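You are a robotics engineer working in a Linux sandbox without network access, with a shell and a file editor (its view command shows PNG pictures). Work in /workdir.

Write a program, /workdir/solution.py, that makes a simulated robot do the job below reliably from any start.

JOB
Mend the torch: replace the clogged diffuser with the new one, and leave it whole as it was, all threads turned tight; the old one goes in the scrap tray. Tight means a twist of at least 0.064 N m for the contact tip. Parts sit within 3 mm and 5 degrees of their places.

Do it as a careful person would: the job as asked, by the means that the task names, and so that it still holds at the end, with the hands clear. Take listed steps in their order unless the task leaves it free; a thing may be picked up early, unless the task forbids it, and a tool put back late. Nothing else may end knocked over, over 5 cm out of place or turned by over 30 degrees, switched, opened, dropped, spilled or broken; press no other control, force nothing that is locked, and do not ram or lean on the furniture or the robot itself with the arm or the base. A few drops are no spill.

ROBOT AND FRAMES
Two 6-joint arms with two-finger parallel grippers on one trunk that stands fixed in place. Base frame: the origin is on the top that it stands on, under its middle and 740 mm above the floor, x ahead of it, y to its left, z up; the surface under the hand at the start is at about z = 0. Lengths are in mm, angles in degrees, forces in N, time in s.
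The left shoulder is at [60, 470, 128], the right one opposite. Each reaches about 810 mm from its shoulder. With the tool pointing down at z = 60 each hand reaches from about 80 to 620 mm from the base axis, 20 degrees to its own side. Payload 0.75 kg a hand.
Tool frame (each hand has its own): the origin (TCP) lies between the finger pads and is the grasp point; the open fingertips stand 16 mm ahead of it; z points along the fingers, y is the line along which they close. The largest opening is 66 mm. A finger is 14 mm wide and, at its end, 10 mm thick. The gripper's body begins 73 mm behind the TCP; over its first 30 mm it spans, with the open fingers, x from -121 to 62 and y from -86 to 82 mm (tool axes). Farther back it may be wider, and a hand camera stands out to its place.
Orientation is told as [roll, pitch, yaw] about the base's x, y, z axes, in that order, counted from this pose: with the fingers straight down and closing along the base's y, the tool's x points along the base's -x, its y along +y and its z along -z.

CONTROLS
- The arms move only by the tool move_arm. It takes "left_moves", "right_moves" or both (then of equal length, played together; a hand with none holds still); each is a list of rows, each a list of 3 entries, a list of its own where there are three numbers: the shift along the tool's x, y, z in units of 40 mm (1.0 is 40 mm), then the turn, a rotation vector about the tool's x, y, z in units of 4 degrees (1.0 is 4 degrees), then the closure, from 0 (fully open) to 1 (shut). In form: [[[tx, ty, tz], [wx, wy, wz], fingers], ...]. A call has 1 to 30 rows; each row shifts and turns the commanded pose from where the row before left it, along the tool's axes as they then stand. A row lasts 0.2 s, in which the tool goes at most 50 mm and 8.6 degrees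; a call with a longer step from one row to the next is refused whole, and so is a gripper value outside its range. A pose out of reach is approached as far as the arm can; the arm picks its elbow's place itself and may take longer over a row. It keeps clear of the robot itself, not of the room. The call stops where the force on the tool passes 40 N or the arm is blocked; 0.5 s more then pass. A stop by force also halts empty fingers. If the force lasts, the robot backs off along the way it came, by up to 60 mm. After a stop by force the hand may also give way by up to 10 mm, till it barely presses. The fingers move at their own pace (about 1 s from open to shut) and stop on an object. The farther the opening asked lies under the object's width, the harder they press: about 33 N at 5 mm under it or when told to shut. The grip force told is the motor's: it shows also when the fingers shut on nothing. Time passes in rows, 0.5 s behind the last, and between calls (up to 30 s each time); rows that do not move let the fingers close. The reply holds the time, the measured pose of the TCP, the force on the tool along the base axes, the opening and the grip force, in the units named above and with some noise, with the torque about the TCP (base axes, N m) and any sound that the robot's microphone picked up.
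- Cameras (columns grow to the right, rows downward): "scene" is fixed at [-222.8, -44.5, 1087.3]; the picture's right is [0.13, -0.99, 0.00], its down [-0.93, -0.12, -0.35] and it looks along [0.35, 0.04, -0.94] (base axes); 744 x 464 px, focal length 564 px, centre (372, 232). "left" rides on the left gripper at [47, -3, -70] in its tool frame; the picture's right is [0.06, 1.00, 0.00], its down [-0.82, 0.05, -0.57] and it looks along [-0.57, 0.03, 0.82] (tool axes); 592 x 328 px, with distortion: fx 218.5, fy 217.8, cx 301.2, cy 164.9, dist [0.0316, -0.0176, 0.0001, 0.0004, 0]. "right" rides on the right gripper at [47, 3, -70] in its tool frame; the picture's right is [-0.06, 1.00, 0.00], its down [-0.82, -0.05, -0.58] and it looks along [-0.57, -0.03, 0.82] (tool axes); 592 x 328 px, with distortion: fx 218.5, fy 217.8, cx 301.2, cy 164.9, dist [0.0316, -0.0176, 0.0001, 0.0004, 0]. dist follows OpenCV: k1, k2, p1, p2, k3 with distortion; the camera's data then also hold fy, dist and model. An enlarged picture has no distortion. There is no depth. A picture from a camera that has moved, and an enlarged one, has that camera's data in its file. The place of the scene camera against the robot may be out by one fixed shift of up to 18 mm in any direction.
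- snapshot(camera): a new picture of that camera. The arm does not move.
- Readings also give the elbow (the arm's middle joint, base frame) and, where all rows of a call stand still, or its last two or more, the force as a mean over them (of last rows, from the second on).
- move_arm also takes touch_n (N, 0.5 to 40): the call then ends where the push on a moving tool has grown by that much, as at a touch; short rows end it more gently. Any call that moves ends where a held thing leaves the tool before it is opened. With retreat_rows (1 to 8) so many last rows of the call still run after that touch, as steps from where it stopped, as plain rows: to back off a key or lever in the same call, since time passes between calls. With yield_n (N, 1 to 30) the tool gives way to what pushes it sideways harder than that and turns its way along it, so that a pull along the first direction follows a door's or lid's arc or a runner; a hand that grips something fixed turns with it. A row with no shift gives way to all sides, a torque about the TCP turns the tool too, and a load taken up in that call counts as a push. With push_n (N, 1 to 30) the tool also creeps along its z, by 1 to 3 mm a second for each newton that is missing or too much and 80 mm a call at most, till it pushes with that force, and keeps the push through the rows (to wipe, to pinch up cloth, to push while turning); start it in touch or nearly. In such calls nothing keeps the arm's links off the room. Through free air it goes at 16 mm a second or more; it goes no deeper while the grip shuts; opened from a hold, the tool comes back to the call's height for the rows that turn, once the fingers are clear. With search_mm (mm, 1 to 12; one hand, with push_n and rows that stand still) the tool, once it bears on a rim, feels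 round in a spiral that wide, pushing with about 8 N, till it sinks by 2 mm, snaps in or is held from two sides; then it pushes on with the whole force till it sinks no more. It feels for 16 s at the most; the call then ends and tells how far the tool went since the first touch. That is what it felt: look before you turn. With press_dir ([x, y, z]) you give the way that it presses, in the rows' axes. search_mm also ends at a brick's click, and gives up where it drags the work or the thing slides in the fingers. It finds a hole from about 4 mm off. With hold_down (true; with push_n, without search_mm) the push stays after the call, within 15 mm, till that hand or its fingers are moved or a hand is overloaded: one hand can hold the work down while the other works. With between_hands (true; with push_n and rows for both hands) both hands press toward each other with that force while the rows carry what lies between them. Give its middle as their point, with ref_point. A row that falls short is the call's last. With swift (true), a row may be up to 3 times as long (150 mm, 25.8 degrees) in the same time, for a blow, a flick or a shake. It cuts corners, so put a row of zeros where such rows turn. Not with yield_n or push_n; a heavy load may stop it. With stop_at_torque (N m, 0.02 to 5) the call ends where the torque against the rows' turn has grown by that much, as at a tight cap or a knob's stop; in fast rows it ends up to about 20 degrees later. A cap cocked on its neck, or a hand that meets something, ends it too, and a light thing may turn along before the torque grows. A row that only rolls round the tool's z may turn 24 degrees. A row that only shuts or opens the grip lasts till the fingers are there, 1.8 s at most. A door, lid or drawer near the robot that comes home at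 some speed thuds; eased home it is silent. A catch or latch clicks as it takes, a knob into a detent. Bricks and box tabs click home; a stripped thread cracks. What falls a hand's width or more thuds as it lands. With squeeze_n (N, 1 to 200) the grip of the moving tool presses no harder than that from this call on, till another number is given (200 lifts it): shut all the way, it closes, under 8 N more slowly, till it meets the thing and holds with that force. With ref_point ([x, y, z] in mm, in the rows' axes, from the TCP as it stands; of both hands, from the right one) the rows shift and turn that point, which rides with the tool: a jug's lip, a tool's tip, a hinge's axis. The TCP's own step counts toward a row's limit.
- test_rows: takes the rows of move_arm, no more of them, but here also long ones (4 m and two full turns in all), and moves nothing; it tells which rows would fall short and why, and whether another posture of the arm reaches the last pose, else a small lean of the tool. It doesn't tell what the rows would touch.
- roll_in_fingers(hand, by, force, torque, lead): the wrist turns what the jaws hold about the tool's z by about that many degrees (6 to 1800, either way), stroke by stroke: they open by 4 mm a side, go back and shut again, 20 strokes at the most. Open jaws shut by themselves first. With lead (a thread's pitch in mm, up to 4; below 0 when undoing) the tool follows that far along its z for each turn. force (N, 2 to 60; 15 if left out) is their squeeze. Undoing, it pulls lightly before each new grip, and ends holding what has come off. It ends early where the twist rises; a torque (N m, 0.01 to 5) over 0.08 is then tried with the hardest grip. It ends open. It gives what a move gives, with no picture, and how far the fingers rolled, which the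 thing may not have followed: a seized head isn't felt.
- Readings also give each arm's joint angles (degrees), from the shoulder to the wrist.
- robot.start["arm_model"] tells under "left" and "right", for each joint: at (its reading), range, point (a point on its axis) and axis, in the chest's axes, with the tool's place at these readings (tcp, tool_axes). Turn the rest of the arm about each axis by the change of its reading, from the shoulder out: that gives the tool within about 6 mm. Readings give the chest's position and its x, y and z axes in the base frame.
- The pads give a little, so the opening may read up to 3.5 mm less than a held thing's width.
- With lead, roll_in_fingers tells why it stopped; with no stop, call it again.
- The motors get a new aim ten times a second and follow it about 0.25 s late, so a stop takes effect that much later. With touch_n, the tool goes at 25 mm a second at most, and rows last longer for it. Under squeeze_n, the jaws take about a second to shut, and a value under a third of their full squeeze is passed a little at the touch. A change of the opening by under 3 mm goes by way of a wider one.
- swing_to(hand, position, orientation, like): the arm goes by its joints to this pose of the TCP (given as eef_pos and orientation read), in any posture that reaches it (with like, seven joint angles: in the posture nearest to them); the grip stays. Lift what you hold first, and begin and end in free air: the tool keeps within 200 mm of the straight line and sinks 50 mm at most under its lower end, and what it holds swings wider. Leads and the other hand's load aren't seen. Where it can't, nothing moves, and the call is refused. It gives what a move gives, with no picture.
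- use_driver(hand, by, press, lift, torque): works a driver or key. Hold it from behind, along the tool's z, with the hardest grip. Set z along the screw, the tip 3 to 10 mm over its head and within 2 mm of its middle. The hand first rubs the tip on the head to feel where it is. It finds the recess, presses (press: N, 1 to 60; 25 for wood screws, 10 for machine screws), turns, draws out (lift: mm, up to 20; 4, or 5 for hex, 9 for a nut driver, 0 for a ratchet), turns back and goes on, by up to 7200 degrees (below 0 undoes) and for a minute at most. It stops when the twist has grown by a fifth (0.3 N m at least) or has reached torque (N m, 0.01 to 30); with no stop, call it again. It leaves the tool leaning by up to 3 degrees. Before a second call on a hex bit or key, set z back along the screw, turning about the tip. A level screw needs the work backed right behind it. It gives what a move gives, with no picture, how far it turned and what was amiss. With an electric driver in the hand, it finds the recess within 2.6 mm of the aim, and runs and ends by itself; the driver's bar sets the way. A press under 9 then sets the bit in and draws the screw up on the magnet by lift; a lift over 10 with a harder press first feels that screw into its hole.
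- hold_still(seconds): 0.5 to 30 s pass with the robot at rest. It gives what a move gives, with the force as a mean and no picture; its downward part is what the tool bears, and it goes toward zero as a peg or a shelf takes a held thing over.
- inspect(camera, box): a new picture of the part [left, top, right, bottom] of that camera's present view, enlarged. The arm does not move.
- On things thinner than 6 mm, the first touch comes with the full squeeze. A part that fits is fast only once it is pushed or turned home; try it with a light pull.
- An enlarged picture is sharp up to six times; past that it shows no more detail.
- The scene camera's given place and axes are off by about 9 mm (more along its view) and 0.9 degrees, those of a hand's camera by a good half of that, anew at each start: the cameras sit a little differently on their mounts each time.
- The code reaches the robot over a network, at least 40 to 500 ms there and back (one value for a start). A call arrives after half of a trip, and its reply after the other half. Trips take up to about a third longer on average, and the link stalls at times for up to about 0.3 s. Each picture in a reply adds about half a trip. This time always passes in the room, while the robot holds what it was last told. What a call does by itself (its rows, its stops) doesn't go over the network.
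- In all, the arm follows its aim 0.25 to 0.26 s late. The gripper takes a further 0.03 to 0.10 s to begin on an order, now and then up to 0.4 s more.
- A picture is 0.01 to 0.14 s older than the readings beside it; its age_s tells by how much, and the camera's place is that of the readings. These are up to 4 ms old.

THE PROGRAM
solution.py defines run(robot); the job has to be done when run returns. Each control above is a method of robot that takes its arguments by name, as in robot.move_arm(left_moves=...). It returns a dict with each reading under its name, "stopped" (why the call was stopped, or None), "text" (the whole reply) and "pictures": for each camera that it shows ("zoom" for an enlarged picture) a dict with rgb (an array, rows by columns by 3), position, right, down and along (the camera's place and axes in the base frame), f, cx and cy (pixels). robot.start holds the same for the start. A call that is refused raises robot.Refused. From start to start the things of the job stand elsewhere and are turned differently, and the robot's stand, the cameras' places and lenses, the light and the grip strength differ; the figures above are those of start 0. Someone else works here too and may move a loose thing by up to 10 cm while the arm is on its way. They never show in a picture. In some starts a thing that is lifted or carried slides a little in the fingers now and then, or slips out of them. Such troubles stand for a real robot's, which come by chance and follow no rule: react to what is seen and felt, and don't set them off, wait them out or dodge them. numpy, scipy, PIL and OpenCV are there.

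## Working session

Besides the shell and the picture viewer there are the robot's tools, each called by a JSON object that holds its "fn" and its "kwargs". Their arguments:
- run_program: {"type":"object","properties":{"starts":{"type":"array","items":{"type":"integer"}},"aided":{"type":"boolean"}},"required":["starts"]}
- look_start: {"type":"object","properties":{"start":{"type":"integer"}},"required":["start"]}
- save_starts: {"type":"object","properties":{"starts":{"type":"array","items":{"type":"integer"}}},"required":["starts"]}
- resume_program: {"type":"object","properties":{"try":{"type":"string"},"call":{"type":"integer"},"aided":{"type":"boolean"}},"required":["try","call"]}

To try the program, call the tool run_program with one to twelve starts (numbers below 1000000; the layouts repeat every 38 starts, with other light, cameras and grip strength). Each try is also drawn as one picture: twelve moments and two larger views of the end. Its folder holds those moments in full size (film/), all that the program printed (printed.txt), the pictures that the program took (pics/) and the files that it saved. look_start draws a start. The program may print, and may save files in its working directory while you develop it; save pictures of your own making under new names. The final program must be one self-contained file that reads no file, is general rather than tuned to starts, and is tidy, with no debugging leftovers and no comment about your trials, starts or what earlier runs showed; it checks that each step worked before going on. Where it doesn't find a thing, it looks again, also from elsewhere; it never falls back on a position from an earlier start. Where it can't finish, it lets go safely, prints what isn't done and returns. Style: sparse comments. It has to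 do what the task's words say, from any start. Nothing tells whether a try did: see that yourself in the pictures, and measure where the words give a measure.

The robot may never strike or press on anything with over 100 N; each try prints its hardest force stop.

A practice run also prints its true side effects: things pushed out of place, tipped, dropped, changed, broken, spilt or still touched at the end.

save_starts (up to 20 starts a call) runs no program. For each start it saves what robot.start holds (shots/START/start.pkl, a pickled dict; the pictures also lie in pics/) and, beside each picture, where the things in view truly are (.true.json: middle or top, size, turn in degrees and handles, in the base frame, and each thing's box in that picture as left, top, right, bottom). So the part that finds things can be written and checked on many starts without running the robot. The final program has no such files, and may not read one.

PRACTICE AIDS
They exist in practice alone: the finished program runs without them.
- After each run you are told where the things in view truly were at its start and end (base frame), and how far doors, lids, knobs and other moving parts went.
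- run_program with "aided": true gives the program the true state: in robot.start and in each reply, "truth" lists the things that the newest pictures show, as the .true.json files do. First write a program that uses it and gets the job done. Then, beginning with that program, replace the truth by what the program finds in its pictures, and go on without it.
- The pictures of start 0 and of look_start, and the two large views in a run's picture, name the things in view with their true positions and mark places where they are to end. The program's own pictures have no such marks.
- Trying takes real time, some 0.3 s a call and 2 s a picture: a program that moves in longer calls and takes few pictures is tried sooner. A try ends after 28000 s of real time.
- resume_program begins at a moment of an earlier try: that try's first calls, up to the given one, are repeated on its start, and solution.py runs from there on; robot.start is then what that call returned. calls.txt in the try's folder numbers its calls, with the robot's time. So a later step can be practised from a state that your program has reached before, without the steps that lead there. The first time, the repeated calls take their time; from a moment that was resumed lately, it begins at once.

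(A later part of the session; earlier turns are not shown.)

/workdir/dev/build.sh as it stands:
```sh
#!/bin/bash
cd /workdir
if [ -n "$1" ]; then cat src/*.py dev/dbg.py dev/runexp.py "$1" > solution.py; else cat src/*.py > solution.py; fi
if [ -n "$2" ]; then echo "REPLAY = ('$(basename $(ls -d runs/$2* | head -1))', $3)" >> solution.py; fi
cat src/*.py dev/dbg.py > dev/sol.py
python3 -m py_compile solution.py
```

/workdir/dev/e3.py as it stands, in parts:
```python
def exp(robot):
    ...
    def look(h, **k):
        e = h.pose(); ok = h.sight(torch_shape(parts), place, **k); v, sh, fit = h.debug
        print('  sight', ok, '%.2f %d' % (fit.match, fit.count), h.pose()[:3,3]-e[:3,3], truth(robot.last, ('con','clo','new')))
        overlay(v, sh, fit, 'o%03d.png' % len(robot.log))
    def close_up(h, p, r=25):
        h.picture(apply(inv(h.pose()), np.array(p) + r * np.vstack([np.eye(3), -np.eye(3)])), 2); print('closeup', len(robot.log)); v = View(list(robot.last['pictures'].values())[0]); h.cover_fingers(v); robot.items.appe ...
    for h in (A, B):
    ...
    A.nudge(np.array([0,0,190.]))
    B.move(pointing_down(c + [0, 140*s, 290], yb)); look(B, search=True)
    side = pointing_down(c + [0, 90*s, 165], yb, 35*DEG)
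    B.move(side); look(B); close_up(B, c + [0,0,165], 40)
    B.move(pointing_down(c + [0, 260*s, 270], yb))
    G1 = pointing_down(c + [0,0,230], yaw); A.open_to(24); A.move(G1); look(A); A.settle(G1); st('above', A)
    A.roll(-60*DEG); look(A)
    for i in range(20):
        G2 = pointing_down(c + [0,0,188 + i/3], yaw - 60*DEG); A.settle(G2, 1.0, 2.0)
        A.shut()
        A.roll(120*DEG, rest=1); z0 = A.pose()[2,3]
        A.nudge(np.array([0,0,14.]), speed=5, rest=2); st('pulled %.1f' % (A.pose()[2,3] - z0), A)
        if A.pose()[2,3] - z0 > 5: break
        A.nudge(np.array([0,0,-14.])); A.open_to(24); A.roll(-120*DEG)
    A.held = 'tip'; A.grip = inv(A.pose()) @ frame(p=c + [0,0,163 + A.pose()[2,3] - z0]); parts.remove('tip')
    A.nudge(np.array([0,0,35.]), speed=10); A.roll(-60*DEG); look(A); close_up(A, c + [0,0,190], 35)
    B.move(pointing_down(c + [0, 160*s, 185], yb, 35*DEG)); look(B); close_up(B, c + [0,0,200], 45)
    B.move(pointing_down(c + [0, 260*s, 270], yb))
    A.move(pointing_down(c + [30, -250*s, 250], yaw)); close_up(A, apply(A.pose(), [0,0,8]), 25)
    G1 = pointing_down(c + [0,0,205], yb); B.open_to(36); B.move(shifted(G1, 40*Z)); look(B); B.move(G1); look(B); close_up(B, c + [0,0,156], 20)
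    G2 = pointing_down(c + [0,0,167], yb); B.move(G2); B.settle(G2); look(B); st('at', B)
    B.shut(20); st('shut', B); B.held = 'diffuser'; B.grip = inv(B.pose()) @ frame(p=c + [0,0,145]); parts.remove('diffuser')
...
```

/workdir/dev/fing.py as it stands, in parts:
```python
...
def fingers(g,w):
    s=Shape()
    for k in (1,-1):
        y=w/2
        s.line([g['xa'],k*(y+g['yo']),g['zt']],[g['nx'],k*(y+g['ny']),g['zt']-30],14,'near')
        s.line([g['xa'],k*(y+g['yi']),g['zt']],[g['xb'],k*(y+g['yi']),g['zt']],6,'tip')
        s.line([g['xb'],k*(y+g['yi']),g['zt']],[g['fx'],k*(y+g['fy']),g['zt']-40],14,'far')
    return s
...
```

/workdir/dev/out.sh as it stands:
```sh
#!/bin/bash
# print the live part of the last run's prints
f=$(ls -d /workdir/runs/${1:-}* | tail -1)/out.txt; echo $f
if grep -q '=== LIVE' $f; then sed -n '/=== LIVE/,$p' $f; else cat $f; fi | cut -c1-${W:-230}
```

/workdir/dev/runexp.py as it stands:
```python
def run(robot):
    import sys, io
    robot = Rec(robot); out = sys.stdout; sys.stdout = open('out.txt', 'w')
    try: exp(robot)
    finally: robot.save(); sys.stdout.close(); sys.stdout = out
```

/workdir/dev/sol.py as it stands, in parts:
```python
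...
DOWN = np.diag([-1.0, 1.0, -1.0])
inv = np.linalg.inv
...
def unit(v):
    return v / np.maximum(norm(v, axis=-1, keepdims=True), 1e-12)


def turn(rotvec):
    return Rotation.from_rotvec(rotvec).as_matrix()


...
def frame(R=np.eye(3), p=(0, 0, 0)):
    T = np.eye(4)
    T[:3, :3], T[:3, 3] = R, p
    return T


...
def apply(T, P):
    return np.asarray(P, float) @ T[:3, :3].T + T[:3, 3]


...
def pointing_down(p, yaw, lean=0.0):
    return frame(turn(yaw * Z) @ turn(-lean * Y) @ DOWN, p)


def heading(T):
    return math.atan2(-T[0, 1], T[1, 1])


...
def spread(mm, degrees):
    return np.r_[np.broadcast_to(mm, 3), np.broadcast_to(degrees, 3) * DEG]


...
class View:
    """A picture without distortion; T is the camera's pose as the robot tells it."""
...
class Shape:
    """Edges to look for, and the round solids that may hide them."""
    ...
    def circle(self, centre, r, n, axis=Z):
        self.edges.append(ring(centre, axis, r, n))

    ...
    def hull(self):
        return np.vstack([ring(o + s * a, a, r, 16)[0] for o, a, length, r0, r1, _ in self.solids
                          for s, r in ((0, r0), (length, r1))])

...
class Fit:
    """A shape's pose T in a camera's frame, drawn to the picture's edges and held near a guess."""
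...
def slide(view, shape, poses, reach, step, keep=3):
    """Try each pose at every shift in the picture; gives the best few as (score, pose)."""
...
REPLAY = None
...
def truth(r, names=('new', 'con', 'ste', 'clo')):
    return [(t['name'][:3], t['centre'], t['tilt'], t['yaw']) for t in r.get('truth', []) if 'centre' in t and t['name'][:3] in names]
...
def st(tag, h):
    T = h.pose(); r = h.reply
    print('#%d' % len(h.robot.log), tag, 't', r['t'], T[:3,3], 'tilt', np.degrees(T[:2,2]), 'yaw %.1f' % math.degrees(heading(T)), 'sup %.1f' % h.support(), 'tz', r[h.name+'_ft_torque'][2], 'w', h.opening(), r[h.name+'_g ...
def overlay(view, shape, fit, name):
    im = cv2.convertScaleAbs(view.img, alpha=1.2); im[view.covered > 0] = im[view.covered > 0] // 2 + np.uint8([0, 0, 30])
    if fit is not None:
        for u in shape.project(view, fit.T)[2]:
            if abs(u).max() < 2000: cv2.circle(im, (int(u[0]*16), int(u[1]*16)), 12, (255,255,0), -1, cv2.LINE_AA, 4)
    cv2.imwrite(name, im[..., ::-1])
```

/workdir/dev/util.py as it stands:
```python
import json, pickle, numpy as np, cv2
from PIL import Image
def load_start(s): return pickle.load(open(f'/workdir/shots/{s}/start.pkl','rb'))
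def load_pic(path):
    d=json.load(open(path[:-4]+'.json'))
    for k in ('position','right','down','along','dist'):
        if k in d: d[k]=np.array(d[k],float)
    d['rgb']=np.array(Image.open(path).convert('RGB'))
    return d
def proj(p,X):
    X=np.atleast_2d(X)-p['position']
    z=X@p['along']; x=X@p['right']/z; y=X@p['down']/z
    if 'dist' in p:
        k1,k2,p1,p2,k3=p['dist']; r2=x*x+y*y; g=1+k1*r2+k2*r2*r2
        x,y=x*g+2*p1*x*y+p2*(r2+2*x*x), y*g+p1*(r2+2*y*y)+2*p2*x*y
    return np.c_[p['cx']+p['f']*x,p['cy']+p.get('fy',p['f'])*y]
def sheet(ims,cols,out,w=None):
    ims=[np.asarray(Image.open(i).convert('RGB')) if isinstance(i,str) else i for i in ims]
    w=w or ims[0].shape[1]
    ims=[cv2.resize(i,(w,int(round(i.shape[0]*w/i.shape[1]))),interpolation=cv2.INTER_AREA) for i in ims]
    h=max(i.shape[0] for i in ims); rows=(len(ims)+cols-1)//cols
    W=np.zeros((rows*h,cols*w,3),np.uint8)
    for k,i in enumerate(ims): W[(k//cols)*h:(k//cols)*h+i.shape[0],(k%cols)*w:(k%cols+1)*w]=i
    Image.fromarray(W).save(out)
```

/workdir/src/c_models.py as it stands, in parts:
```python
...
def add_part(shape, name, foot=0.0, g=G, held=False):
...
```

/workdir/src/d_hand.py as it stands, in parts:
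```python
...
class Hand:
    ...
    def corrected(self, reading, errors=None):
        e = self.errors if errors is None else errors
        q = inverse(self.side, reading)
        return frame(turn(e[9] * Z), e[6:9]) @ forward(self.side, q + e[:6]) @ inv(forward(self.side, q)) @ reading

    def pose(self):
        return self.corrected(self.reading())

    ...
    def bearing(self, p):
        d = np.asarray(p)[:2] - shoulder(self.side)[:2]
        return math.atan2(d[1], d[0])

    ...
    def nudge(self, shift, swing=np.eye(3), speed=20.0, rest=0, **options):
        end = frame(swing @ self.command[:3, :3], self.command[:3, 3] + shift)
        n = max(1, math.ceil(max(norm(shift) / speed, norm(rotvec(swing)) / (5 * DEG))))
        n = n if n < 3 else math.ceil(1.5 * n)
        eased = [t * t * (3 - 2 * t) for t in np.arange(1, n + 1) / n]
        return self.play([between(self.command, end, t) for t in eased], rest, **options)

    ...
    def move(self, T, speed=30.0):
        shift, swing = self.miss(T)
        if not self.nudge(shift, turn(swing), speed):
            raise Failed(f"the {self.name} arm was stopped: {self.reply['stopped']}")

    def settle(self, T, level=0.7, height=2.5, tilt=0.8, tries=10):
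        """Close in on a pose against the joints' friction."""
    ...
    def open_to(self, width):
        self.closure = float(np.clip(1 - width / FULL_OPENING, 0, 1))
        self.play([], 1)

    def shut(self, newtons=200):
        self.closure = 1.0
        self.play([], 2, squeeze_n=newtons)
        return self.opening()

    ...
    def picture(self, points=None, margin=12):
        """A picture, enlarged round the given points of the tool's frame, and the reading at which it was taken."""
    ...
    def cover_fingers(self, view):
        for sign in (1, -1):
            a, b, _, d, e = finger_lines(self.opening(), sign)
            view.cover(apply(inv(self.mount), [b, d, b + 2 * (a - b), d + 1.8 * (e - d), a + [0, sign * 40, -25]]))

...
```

View /workdir/pics/t.png

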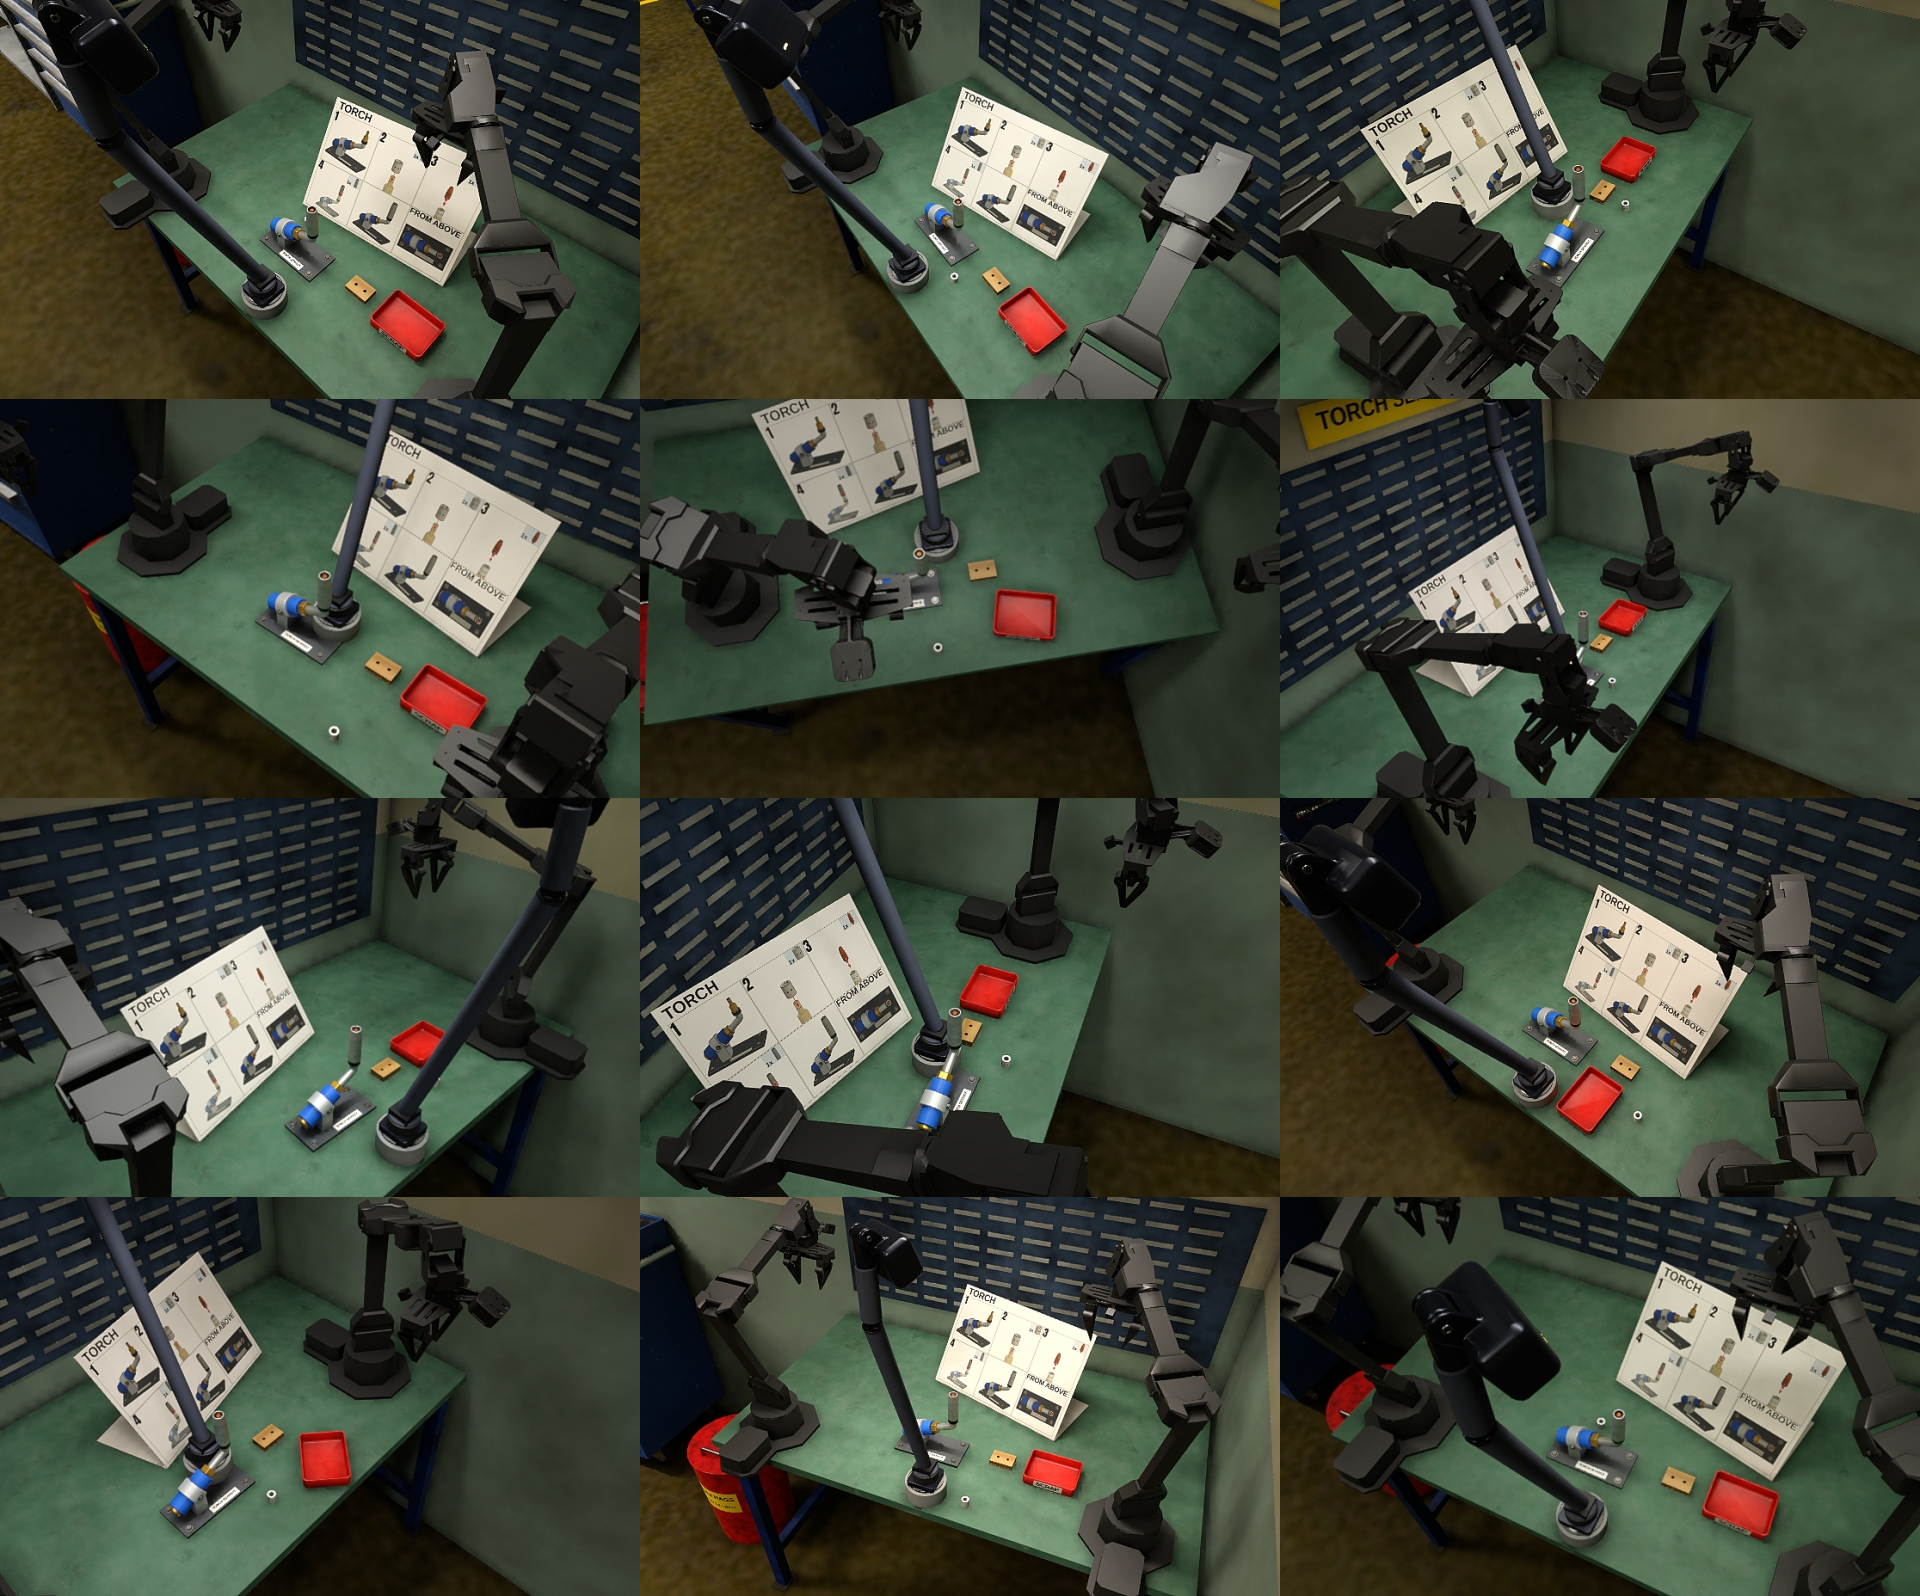

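```bash
cd /workdir && python3 - <<'EOF'
import sys,glob,json; sys.path.insert(0,'dev')
from util import *
L={}
for s in range(38):
    T={}
    for f in glob.glob(f'shots/{s}/pics/*.true.json'):
        d=json.load(open(f)); d=d if isinstance(d,list) else d.get('things',d)
        for t in d:
            if 'centre' in t: T[t['name']]=(t['centre'],t['yaw'])
    L[s]=T
    g=lambda k: '%4d %4d %4d'%(T[k][0][0],T[k][0][1],T[k][1]) if k in T else '      -       '
    print(s,'| tor',g('steel gas nozzle')[:9],'| new',g('new diffuser')[:9],'| leaf',g('leaflet'),'| tray',g('scrap tray') if s in (0,5,10,16,24,26) else '')
pickle.dump(L,open('dev/layouts.pkl','wb'))
from sol import *
ims=[]
for s,h in ((14,'right'),(11,'right'),(0,'right'),(7,'right'),(14,'left'),(15,'right')):
    st0=load_start(s); p=st0['pictures']['scene']; im=cv2.convertScaleAbs(p['rgb'],alpha=2.6)
    R=Rotation.from_euler('xyz',st0[h+'_orientation'],degrees=True).as_matrix()@DOWN; T=frame(R,st0[h+'_eef_pos'])
    c=proj(p,apply(T,[[-20,0,-70]]))[0]; d=(apply(T,[-20,0,-70])-p['position'])@p['along']; r=p['f']*170/d
    k=300/r; M=np.array([[k,0,300-k*c[0]],[0,k,300-k*c[1]]]); im=cv2.warpAffine(im,M,(600,600),flags=cv2.INTER_CUBIC)
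    for z,col in ((-73,(255,255,0)),(-103,(0,255,255))):
        u=proj(p,apply(T,[[-121,-86,z],[62,-86,z],[62,82,z],[-121,82,z]]))*k+M[:,2]; cv2.polylines(im,[u.astype(np.int32)],True,col,1)
    for P,col in (([0,0,0],(255,0,0)),([47,0,-70],(255,0,255)),([0,0,-200],(0,255,0))):
        u=proj(p,apply(T,[P]))[0]*k+M[:,2]; cv2.circle(im,(int(u[0]),int(u[1])),4,col,-1)
    ims.append(im)
sheet(ims,3,'pics/t.png')
EOF
```

```text
0 | tor  145  -10 | new   74 -202 | leaf  426  -57  -78 | tray  165 -270  -90
1 | tor  145  -10 | new       -   | leaf  378  -52  -84 | tray 
2 | tor  145  -10 | new   94 -147 | leaf       -        | tray 
3 | tor  145  -10 | new  109 -104 | leaf  412   10  -98 | tray 
4 | tor  145  -10 | new   85  -76 | leaf       -        | tray 
5 | tor  105  -40 | new  192  221 | leaf       -        | tray   85  220   90
6 | tor  145  -10 | new   47 -165 | leaf       -        | tray 
7 | tor  105  -40 | new  156   76 | leaf       -        | tray 
8 | tor  145  -10 | new   14 -104 | leaf       -        | tray 
9 | tor  145  -10 | new   25 -229 | leaf       -        | tray 
10 | tor   55   10 | new  206  150 | leaf       -        | tray       -       
11 | tor  105  -40 | new  246  -34 | leaf       -        | tray 
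12 | tor  145  -10 | new   49  -88 | leaf       -        | tray 
13 | tor  145  -10 | new  106 -137 | leaf       -        | tray 
14 | tor   55   10 | new  139   12 | leaf       -        | tray 
15 | tor  145  -10 | new       -   | leaf  417  117  -74 | tray 
16 | tor   55  -40 | new  135   42 | leaf       -        | tray   35  220   90
17 | tor  145  -10 | new   29 -205 | leaf  400    3  -85 | tray 
18 | tor   55  -40 | new  201  -28 | leaf       -        | tray 
19 | tor  145  -10 | new  117  -84 | leaf  425  -22 -109 | tray 
20 | tor  105  -40 | new  183    1 | leaf       -        | tray 
21 | tor  145  -10 | new   99 -141 | leaf  374  -28 -100 | tray 
22 | tor   55  -40 | new  158   31 | leaf       -        | tray 
23 | tor   55   10 | new  189   57 | leaf       -        | tray 
24 | tor  145  -10 | new   79 -231 | leaf  346  -74  -97 | tray       -       
25 | tor  145  -10 | new    7 -141 | leaf       -        | tray 
26 | tor   55   10 | new  156   32 | leaf       -        | tray  173  174  137
27 | tor  145  -10 | new   25  -96 | leaf       -        | tray 
28 | tor  145  -10 | new   -1 -102 | leaf  441  -70 -107 | tray 
29 | tor  105  -40 | new  244  101 | leaf       -        | tray 
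30 | tor   55   10 | new  174  -16 | leaf       -        | tray 
31 | tor  145  -10 | new  225   66 | leaf  396 -137 -105 | tray 
32 | tor   55   10 | new  164  -27 | leaf       -        | tray 
33 | tor  145  -10 | new  109 -106 | leaf       -        | tray 
34 | tor  145  -10 | new   65 -258 | leaf       -        | tray 
35 | tor  145  -10 | new   72 -228 | leaf  361  -19  -85 | tray 
36 | tor   55   10 | new  141   12 | leaf       -        | tray 
37 | tor  105  -40 | new  217  -32 | leaf       -        | tray 
```

View /workdir/pics/t.png

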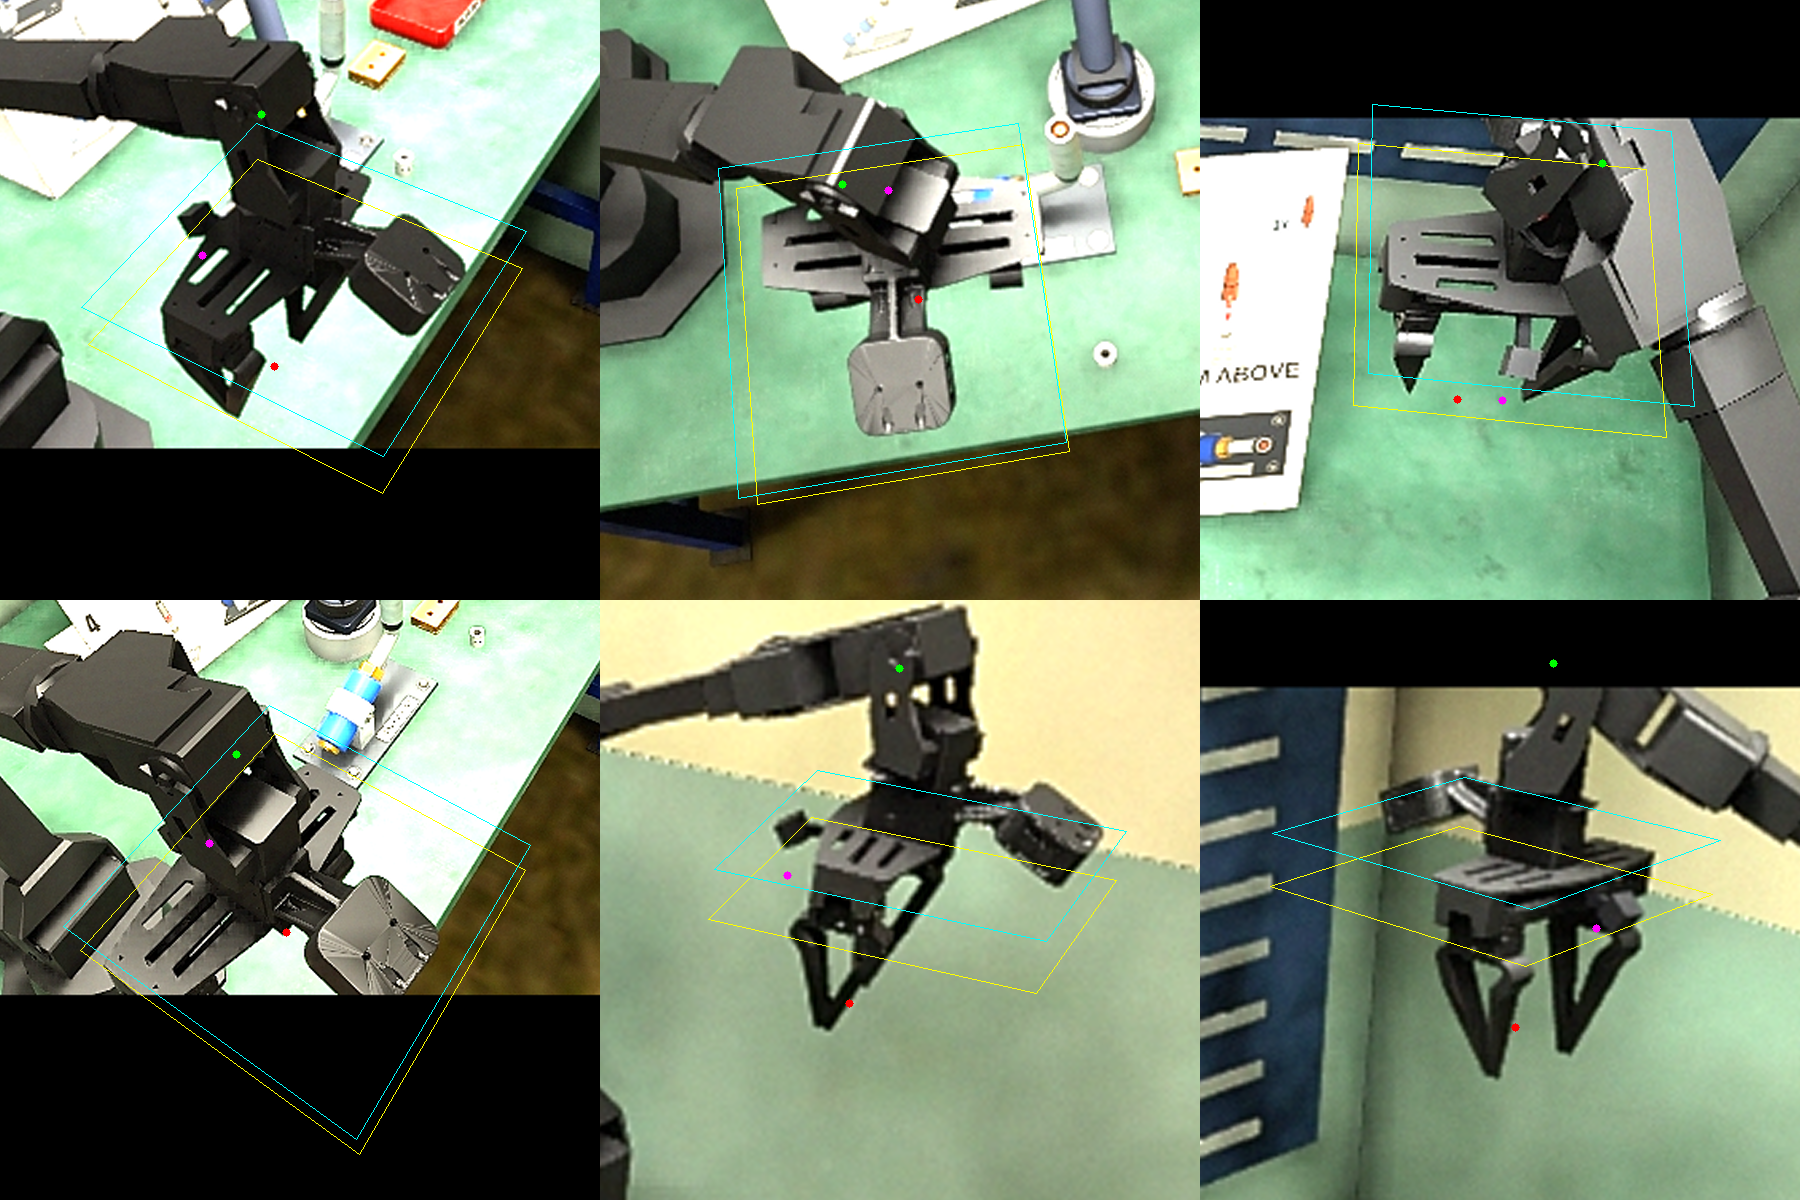

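```bash
cd /workdir && cat >> src/d_hand.py <<'EOF'

    def spot(self, shape, place, slack=6.0):
        """Where a loose thing on the table truly is, sought close round its supposed place, and how well it matches."""
        corners = apply(place, shape.hull())
        corners = np.vstack([corners + slack * d for d in (X, -X, Y, -Y)])
        view, reading = self.picture(apply(inv(self.pose()), corners))
        self.cover_fingers(view)
        camera = self.corrected(reading) @ self.mount
        guess = inv(camera) @ place
        scale = view.f / guess[2, 3]
        _, T = slide(view, shape, [guess], slack * scale + 8, max(1, round(scale / 1.5)), 1)[0]
        ray = camera[:3, :3] @ T[:3, 3]
        guess = inv(camera) @ frame(place[:3, :3], camera[:3, 3] + ray * (place[2, 3] - camera[2, 3]) / ray[2])
        fit = Fit(view, shape, guess, spread([5, 5, 2], 0.5), (2 * scale, scale, 3, 2, 1.4, 1))
        self.debug = (view, shape, fit)
        return camera @ fit.T, fit.match

    def take(self, name, place):
        """Note that the fingers hold the part whose foot is at place."""
        grip = inv(self.pose()) @ place
        up = unit(grip[:3, 2] * [1, 0, 1])
        self.held, self.grip = name, frame(np.column_stack([np.cross(Y, up), Y, up]), grip[:3, 3] * [1, 0, 1])

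    def check_grip(self):
        """See how the held part lies in the fingers."""
        shape = add_part(Shape(), self.held, held=True)
        view, _ = self.picture(apply(self.grip, shape.hull()), 20)
        self.cover_fingers(view)
        guess = inv(self.mount) @ self.grip
        zoom = view.f / self.lens.f
        fit = Fit(view, shape, guess, spread([2, 0.7, 3], [0.7, 2, 1]), (4 * zoom, 3 * zoom, 2 * zoom, zoom, 3, 2, 1.4))
        self.debug = (view, shape, fit)
        self.grip = self.mount @ fit.T
        return fit.match

    def holding_at(self, foot, yaw):
        """The pose in which the held part stands upright with its foot there."""
        T = frame(p=foot) @ inv(self.grip)
        return frame(turn((yaw - heading(T)) * Z), foot) @ inv(self.grip)
EOF
cp dev/e3.py dev/e4.py && cat >> dev/e4.py <<'EOF'
    def ov(h): overlay(*h.debug, 'o%03d.png' % len(robot.log))
    def foot(h): return (h.pose() @ h.grip)[:3,3]
    def sf(tag, h): st(tag + ' foot %s' % (foot(h) - c), h)
    def pick(h, name, P, yaw, z, opening):
        pl = frame(p=P); sh = add_part(Shape(), name); h.open_to(opening)
        h.move(pointing_down(P + [0,0,240], yaw))
        for up in (90, 35):
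            h.move(pointing_down(pl[:3,3] + [0,0,z + up], yaw)); pl, m = h.spot(sh, pl); ov(h); print('spot', m, pl[:3,3]); pl = frame(p=pl[:3,3])
        G2 = pointing_down(pl[:3,3] + [0,0,z], yaw); h.move(G2); h.settle(G2); pl, m = h.spot(sh, pl); ov(h); print('spot', m, pl[:3,3], truth(robot.last)); st('at', h)
        h.shut(); h.take(name, frame(p=pl[:3,3])); st('shut', h); print(h.grip[:3,3], h.check_grip(), h.grip[:3,3], np.degrees(h.grip[:2,2])); ov(h)
        h.nudge(np.array([0,0,240.]) - [0,0,z])
    def hover(h, mouth, yaw):
        h.move(h.holding_at(c + [0,0,mouth + 30], yaw)); look(h); print('grip', h.check_grip(), h.grip[:3,3], np.degrees(h.grip[:2,2])); ov(h)
        h.move(h.holding_at(c + [0,0,mouth + 10], yaw)); look(h)
        print(h.settle(h.holding_at(c + [0,0,mouth + 4], yaw), 0.4, 2)); look(h); sf('hover', h)
    def down(h, n, name):
        for i in range(n):
            e = (c - foot(h)) * [1,1,0]
            h.nudge(0.5 * e - 3 * Z, rest=1); robot.inspect(camera=h.name, box=[240,90,360,210]); sf('down %s' % truth(robot.last, (name,)), h)
    P = np.array(TR['new diffuser']['centre']) * [1,1,0]
    B.move(pointing_down(c + [0, 100*s, 250], yb))
    pick(B, 'diffuser', P, B.bearing(P), 21, 40)
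    hover(B, 167, yb); down(B, 9, 'new')
    B.open_to(36); B.held = None; B.nudge(60*Z); parts.add('diffuser'); look(B); B.move(pointing_down(c + [0, 260*s, 270], yb))
    hover(A, 167, yaw); down(A, 5, 'con')
EOF
dev/build.sh dev/e4.py 016 206
```

```text
(no output)
```

{"fn": "resume_program", "kwargs": {"try": "016_start0", "call": 206, "aided": true}}

```text
start 0: the program crashed; ended at 251 s after 0 calls; force stops 0; side effects: contact tip is still touched; picture: runs/017_start0/film.png
truly, at the start (base frame, mm): new diffuser middle [74.0, -202.0, 11.0], turned 156.0 degrees; contact tip middle [145.0, -10.0, 179.0], turned -90.0 degrees; steel gas nozzle middle [145.0, -10.0, 163.0], turned -90.0 degrees; scrap tray top [165.0, -270.0, 4.0], turned -90.0 degrees; scrap tray middle [165.0, -270.0, 15.0], turned -90.0 degrees; leaflet middle [426.0, -57.0, 133.0], turned -78.0 degrees; tip block middle [165.0, -140.0, 8.0], turned -90.0 degrees
truly, at the end (base frame, mm): new diffuser middle [74.0, -202.0, 11.0], turned 156.0 degrees; contact tip middle [177.0, 239.0, 243.0], turned -141.0 degrees; steel gas nozzle middle [153.0, 225.0, 38.0], turned -80.0 degrees; clogged diffuser middle [166.0, -264.0, 15.0], turned -109.0 degrees; scrap tray top [165.0, -270.0, 4.0], turned -90.0 degrees; tip block middle [165.0, -140.0, 8.0], turned -90.0 degrees; leaflet middle [426.0, -57.0, 133.0], turned -78.0 degrees; scrap tray middle [165.0, -270.0, 15.0], turned -90.0 degrees
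Traceback (most recent call last):
  File "solution.py", line 660, in run
    try: exp(robot)
         ~~~^^^^^^^
  File "solution.py", line 713, in exp
    B.move(shifted(G3, -160*Z)); B.settle(shifted(G3, -160*Z)); B.nudge(np.array([0,0,-12.]), speed=3); st('touch', B); B.open_to(36); B.held = None
                                 ~~~~~~~~^^^^^^^^^^^^^^^^^^^^^
  File "solution.py", line 508, in settle
    self.nudge(gain * shift * [1, 1, 1 if abs(shift[2]) > 5 else 0.5], turn(gain * swing))
    ~~~~~~~~~~^^^^^^^^^^^^^^^^^^^^^^^^^^^^^^^^^^^^^^^^^^^^^^^^^^^^^^^^^^^^^^^^^^^^^^^^^^^^
  File "solution.py", line 485, in nudge
    return self.play([between(self.command, end, t) for t in eased], rest, **options)
           ~~~~~~~~~^^^^^^^^^^^^^^^^^^^^^^^^^^^^^^^^^^^^^^^^^^^^^^^^^^^^^^^^^^^^^^^^^
  File "solution.py", line 474, in play
    if self.call("move_arm", **{self.name + "_moves": rows[i:i + 30]}, **options)["stopped"]:
       ~~~~~~~~~^^^^^^^^^^^^^^^^^^^^^^^^^^^^^^^^^^^^^^^^^^^^^^^^^^^^^^^^^^^^^^^^^
  File "solution.py", line 463, in call
    self.reply = getattr(self.robot, control)(**arguments)
                 ~~~~~~~~~~~~~~~~~~~~~~~~~~~~^^^^^^^^^^^^^
  File "solution.py", line 637, in call
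    e = s.old[len(s.log)]; assert e[0] == name, (len(s.log), e[0], name); s.log.append(e); s.last = e[3]
                                  ^^^^^^^^^^^^
AssertionError: (197, 'snapshot', 'move_arm')

During handling of the above exception, another exception occurred:

Traceback (most recent call last):
  File "solution.py", line 661, in run
    finally: robot.save(); sys.stdout.close(); sys.stdout = out
             ~~~~~~~~~~^^
  File "solution.py", line 643, in save
    pickle.dump((s.start, s.log), open('log.pkl', 'wb')); pickle.dump(s.items, open('items.pkl', 'wb'))
                                                          ~~~~~~~~~~~^^^^^^^^^^^^^^^^^^^^^^^^^^^^^^^^^^
_pickle.PicklingError: Can't pickle <class '<run_path>.View'>: import of module '<run_path>' failed
```

```bash
cd /workdir && W=210 dev/out.sh
```

```text
/workdir/runs/017_start0/out.txt
calib True [ 41.61  -5.89 -70.26]
calib True [ 39.63   7.06 -66.6 ]
  sight True 0.91 417 [ 7.72  0.3  -2.18] [('new', [74.0, -202.0, 11.0], 0, 156.0), ('con', [145.0, -10.0, 179.0], 0, -90.0)]
  sight True 0.95 352 [-0.9   1.54  0.57] [('new', [74.0, -202.0, 11.0], 0, 156.0), ('con', [145.0, -10.0, 179.0], 0, -90.0)]
  sight True 0.86 230 [-0.57  1.08  0.9 ] [('new', [74.0, -202.0, 11.0], 0, 156.0), ('con', [145.0, -10.0, 179.0], 0, -90.0)]
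  sight True 0.90 230 [-0.08  0.04  0.16] [('new', [74.0, -202.0, 11.0], 0, 156.0), ('con', [145.0, -10.0, 179.0], 0, -90.0)]
#18 at t 22.4 [144.8   -9.57 179.87] tilt [ 0.08 -0.2 ] yaw -80.1 sup -2.8 tz 0.01 w 44.8 0.0 
#19 shut t 24.0 [144.5   -9.98 182.13] tilt [ 0.02 -0.42] yaw -80.1 sup -1.2 tz 0.01 w 25.2 32.8 
#20 up t 27.5 [144.36 -12.94 283.73] tilt [ 0.1  -1.13] yaw -79.1 sup -3.3 tz 0.01 w 25.2 33.4 ['heard: pop']
closeup 22
#27 low t 36.8 [149.46 229.82  69.73] tilt [0.13 0.2 ] yaw -69.4 sup -1.7 tz 0.06 w 25.2 32.6 
#28 touch t 39.4 [151.06 225.68  57.29] tilt [ 0.23 -0.61] yaw -69.5 sup 1.1 tz 0.0 w 25.2 33.6 ['stopped in row 10 (left hand): the force on the tool changed by as much as was asked; the ']
  sight True 0.90 387 [ 6.39 -2.72 -2.49] [('new', [74.0, -202.0, 11.0], 0, 156.0), ('con', [145.0, -10.0, 179.0], 0, -90.0), ('clo', [145.0, -10.0, 156.0], 0, -90.0)]
  sight True 0.90 362 [ 1.05  2.75 -0.89] [('new', [74.0, -202.0, 11.0], 0, 156.0), ('con', [145.0, -10.0, 179.0], 0, -90.0), ('clo', [145.0, -10.0, 156.0], 0, -90.0)]
closeup 35
  sight True 0.95 251 [-0.07 -0.   -0.03] [('new', [74.0, -202.0, 11.0], 0, 156.0), ('con', [145.0, -10.0, 179.0], 0, -90.0), ('clo', [145.0, -10.0, 156.0], 0, -90.0)]
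#39 above t 57.4 [144.86  -9.64 230.25] tilt [ 0.32 -0.  ] yaw -79.5 sup -1.4 tz 0.06 w 24.1 0.0 
  sight True 0.89 284 [-0.52 -0.45  0.05] [('new', [74.0, -202.0, 11.0], 0, 156.0), ('con', [145.0, -10.0, 179.0], 0, -90.0), ('clo', [145.0, -10.0, 156.0], 0, -90.0)]
#46 pulled 0.3 t 67.7 [142.51 -10.9  188.56] tilt [-0.49  0.91] yaw -20.8 sup -21.9 tz -0.01 w 11.2 32.8 
#61 pulled -0.1 t 83.2 [143.32 -11.2  186.88] tilt [-0.04  0.6 ] yaw -20.0 sup 8.3 tz 0.01 w 11.7 32.5 
#77 pulled -0.1 t 99.6 [142.33 -10.82 193.47] tilt [-0.15 -0.21] yaw -20.2 sup 7.5 tz -0.05 w 11.3 32.8 
#88 pulled 0.1 t 112.8 [142.33 -10.74 191.13] tilt [-0.24  1.23] yaw -20.5 sup -15.4 tz -0.01 w 11.3 33.2 
#94 pulled 0.2 t 121.3 [142.22 -10.82 189.29] tilt [-0.41  1.08] yaw -20.6 sup -14.2 tz -0.02 w 11.3 33.3 
#107 pulled 0.2 t 135.2 [141.74 -10.62 190.  ] tilt [-0.22  1.01] yaw -20.8 sup -27.8 tz -0.06 w 11.3 33.1 
#113 pulled 0.2 t 143.9 [141.44 -10.54 191.91] tilt [-0.28  1.15] yaw -20.8 sup -17.1 tz 0.0 w 11.4 32.4 
#119 pulled 0.3 t 152.7 [142.62 -11.04 192.  ] tilt [-0.23  1.02] yaw -20.7 sup -27.7 tz 0.02 w 11.5 33.0 
#134 pulled 0.2 t 168.3 [142.62 -11.04 192.  ] tilt [-0.22  0.99] yaw -20.0 sup -15.7 tz 0.01 w 11.5 33.0 
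#141 pulled 0.3 t 177.9 [143.4  -11.55 190.57] tilt [-0.23  1.55] yaw -20.6 sup -17.7 tz 0.02 w 11.5 33.2 
#152 pulled 0.2 t 190.3 [141.44 -10.43 192.95] tilt [-0.33  0.73] yaw -20.6 sup -27.6 tz 0.01 w 11.4 32.6 
#165 pulled 11.9 t 204.2 [143.6  -10.68 202.52] tilt [-0.2   0.23] yaw -20.0 sup -1.7 tz -0.03 w 11.5 32.9 
  sight True 0.96 228 [ 0.14  0.88 -0.16] [('new', [74.0, -202.0, 11.0], 0, 156.0), ('con', [146.0, -11.0, 231.0], 0, -139.0), ('clo', [145.0, -10.0, 156.0], 0, -90.0)]
closeup 169
  sight True 0.88 347 [-0.23 -0.29  1.1 ] [('new', [74.0, -202.0, 11.0], 0, 156.0), ('con', [146.0, -11.0, 231.0], 0, -139.0), ('clo', [145.0, -10.0, 156.0], 0, -90.0)]
closeup 172
closeup 175
  sight True 0.97 340 [-0.39 -1.39  0.74] [('new', [74.0, -202.0, 11.0], 0, 156.0), ('con', [178.0, 237.0, 244.0], 1, -141.0), ('clo', [145.0, -10.0, 156.0], 0, -90.0)]
  sight True 0.97 318 [0.21 0.02 0.37] [('new', [74.0, -202.0, 11.0], 0, 156.0), ('con', [178.0, 237.0, 244.0], 1, -141.0), ('clo', [145.0, -10.0, 156.0], 0, -90.0)]
closeup 181
  sight True 0.97 287 [ 0.01 -0.2   0.48] [('new', [74.0, -202.0, 11.0], 0, 156.0), ('con', [178.0, 237.0, 244.0], 1, -141.0), ('clo', [145.0, -10.0, 156.0], 0, -90.0)]
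#183 at t 223.7 [145.2  -10.66 167.26] tilt [ 0.11 -0.19] yaw 79.5 sup 0.5 tz -0.01 w 36.0 0.1 
#184 shut t 225.5 [145.9  -10.86 167.45] tilt [ 0.12 -0.09] yaw 79.6 sup 0.2 tz 0.03 w 17.0 18.9 
#185 up t 228.3 [144.64 -11.13 221.63] tilt [0.22 0.41] yaw 79.3 sup -2.3 tz 0.01 w 17.0 19.7 
  sight True 0.97 232 [-0.   -0.24 -0.44] [('new', [74.0, -202.0, 11.0], 0, 156.0), ('con', [178.0, 237.0, 244.0], 1, -141.0), ('clo', [144.0, -10.0, 210.0], 1, -92.0)]
closeup 187
closeup 189
```

```bash
cd /workdir && python3 - <<'EOF'
import re
p='dev/e4.py'; s=open(p).read()
a=s.index("; v = View(list(robot.last"); b=s.index("\n",a); s=s[:a]+s[b:]
s=s.replace("    def ov(h)","    print('=== LIVE' if not REPLAY else '')\n    def ov(h)")
s=s.replace("np.array([0,0,14.])","np.array([0,0,10.])").replace("np.array([0,0,-14.])","np.array([0,0,-10.])").replace("z0 > 5","z0 > 3").replace("A.settle(G2, 1.0, 2.0)","A.settle(G2, 1.2, 2.5)")
s=s.replace("truth(robot.last, ('con','clo','new')))","truth(robot.last, ('con','new')) if len(robot.log) > 150 else '')")
open(p,'w').write(s)
EOF
dev/build.sh dev/e4.py
```

```text
(no output)
```

{"fn": "run_program", "kwargs": {"starts": [0], "aided": true}}

```text
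start 0: the program ran to its end; ended at 267 s after 234 calls; force stops 0; side effects: contact tip is still touched; picture: runs/018_start0/film.png
truly, at the start (base frame, mm): new diffuser middle [74.0, -202.0, 11.0], turned 156.0 degrees; contact tip middle [145.0, -10.0, 179.0], turned -90.0 degrees; steel gas nozzle middle [145.0, -10.0, 163.0], turned -90.0 degrees; scrap tray top [165.0, -270.0, 4.0], turned -90.0 degrees; scrap tray middle [165.0, -270.0, 15.0], turned -90.0 degrees; leaflet middle [426.0, -57.0, 133.0], turned -78.0 degrees; tip block middle [165.0, -140.0, 8.0], turned -90.0 degrees
truly, at the end (base frame, mm): new diffuser middle [145.0, -10.0, 156.0], turned 146.0 degrees; contact tip middle [145.0, -10.0, 183.0], turned -140.0 degrees; steel gas nozzle middle [152.0, 228.0, 38.0], turned -80.0 degrees; clogged diffuser middle [169.0, -261.0, 15.0], turned -110.0 degrees; scrap tray top [165.0, -270.0, 4.0], turned -90.0 degrees; tip block middle [165.0, -140.0, 8.0], turned -90.0 degrees; scrap tray middle [165.0, -270.0, 15.0], turned -90.0 degrees; leaflet middle [426.0, -57.0, 133.0], turned -78.0 degrees
```

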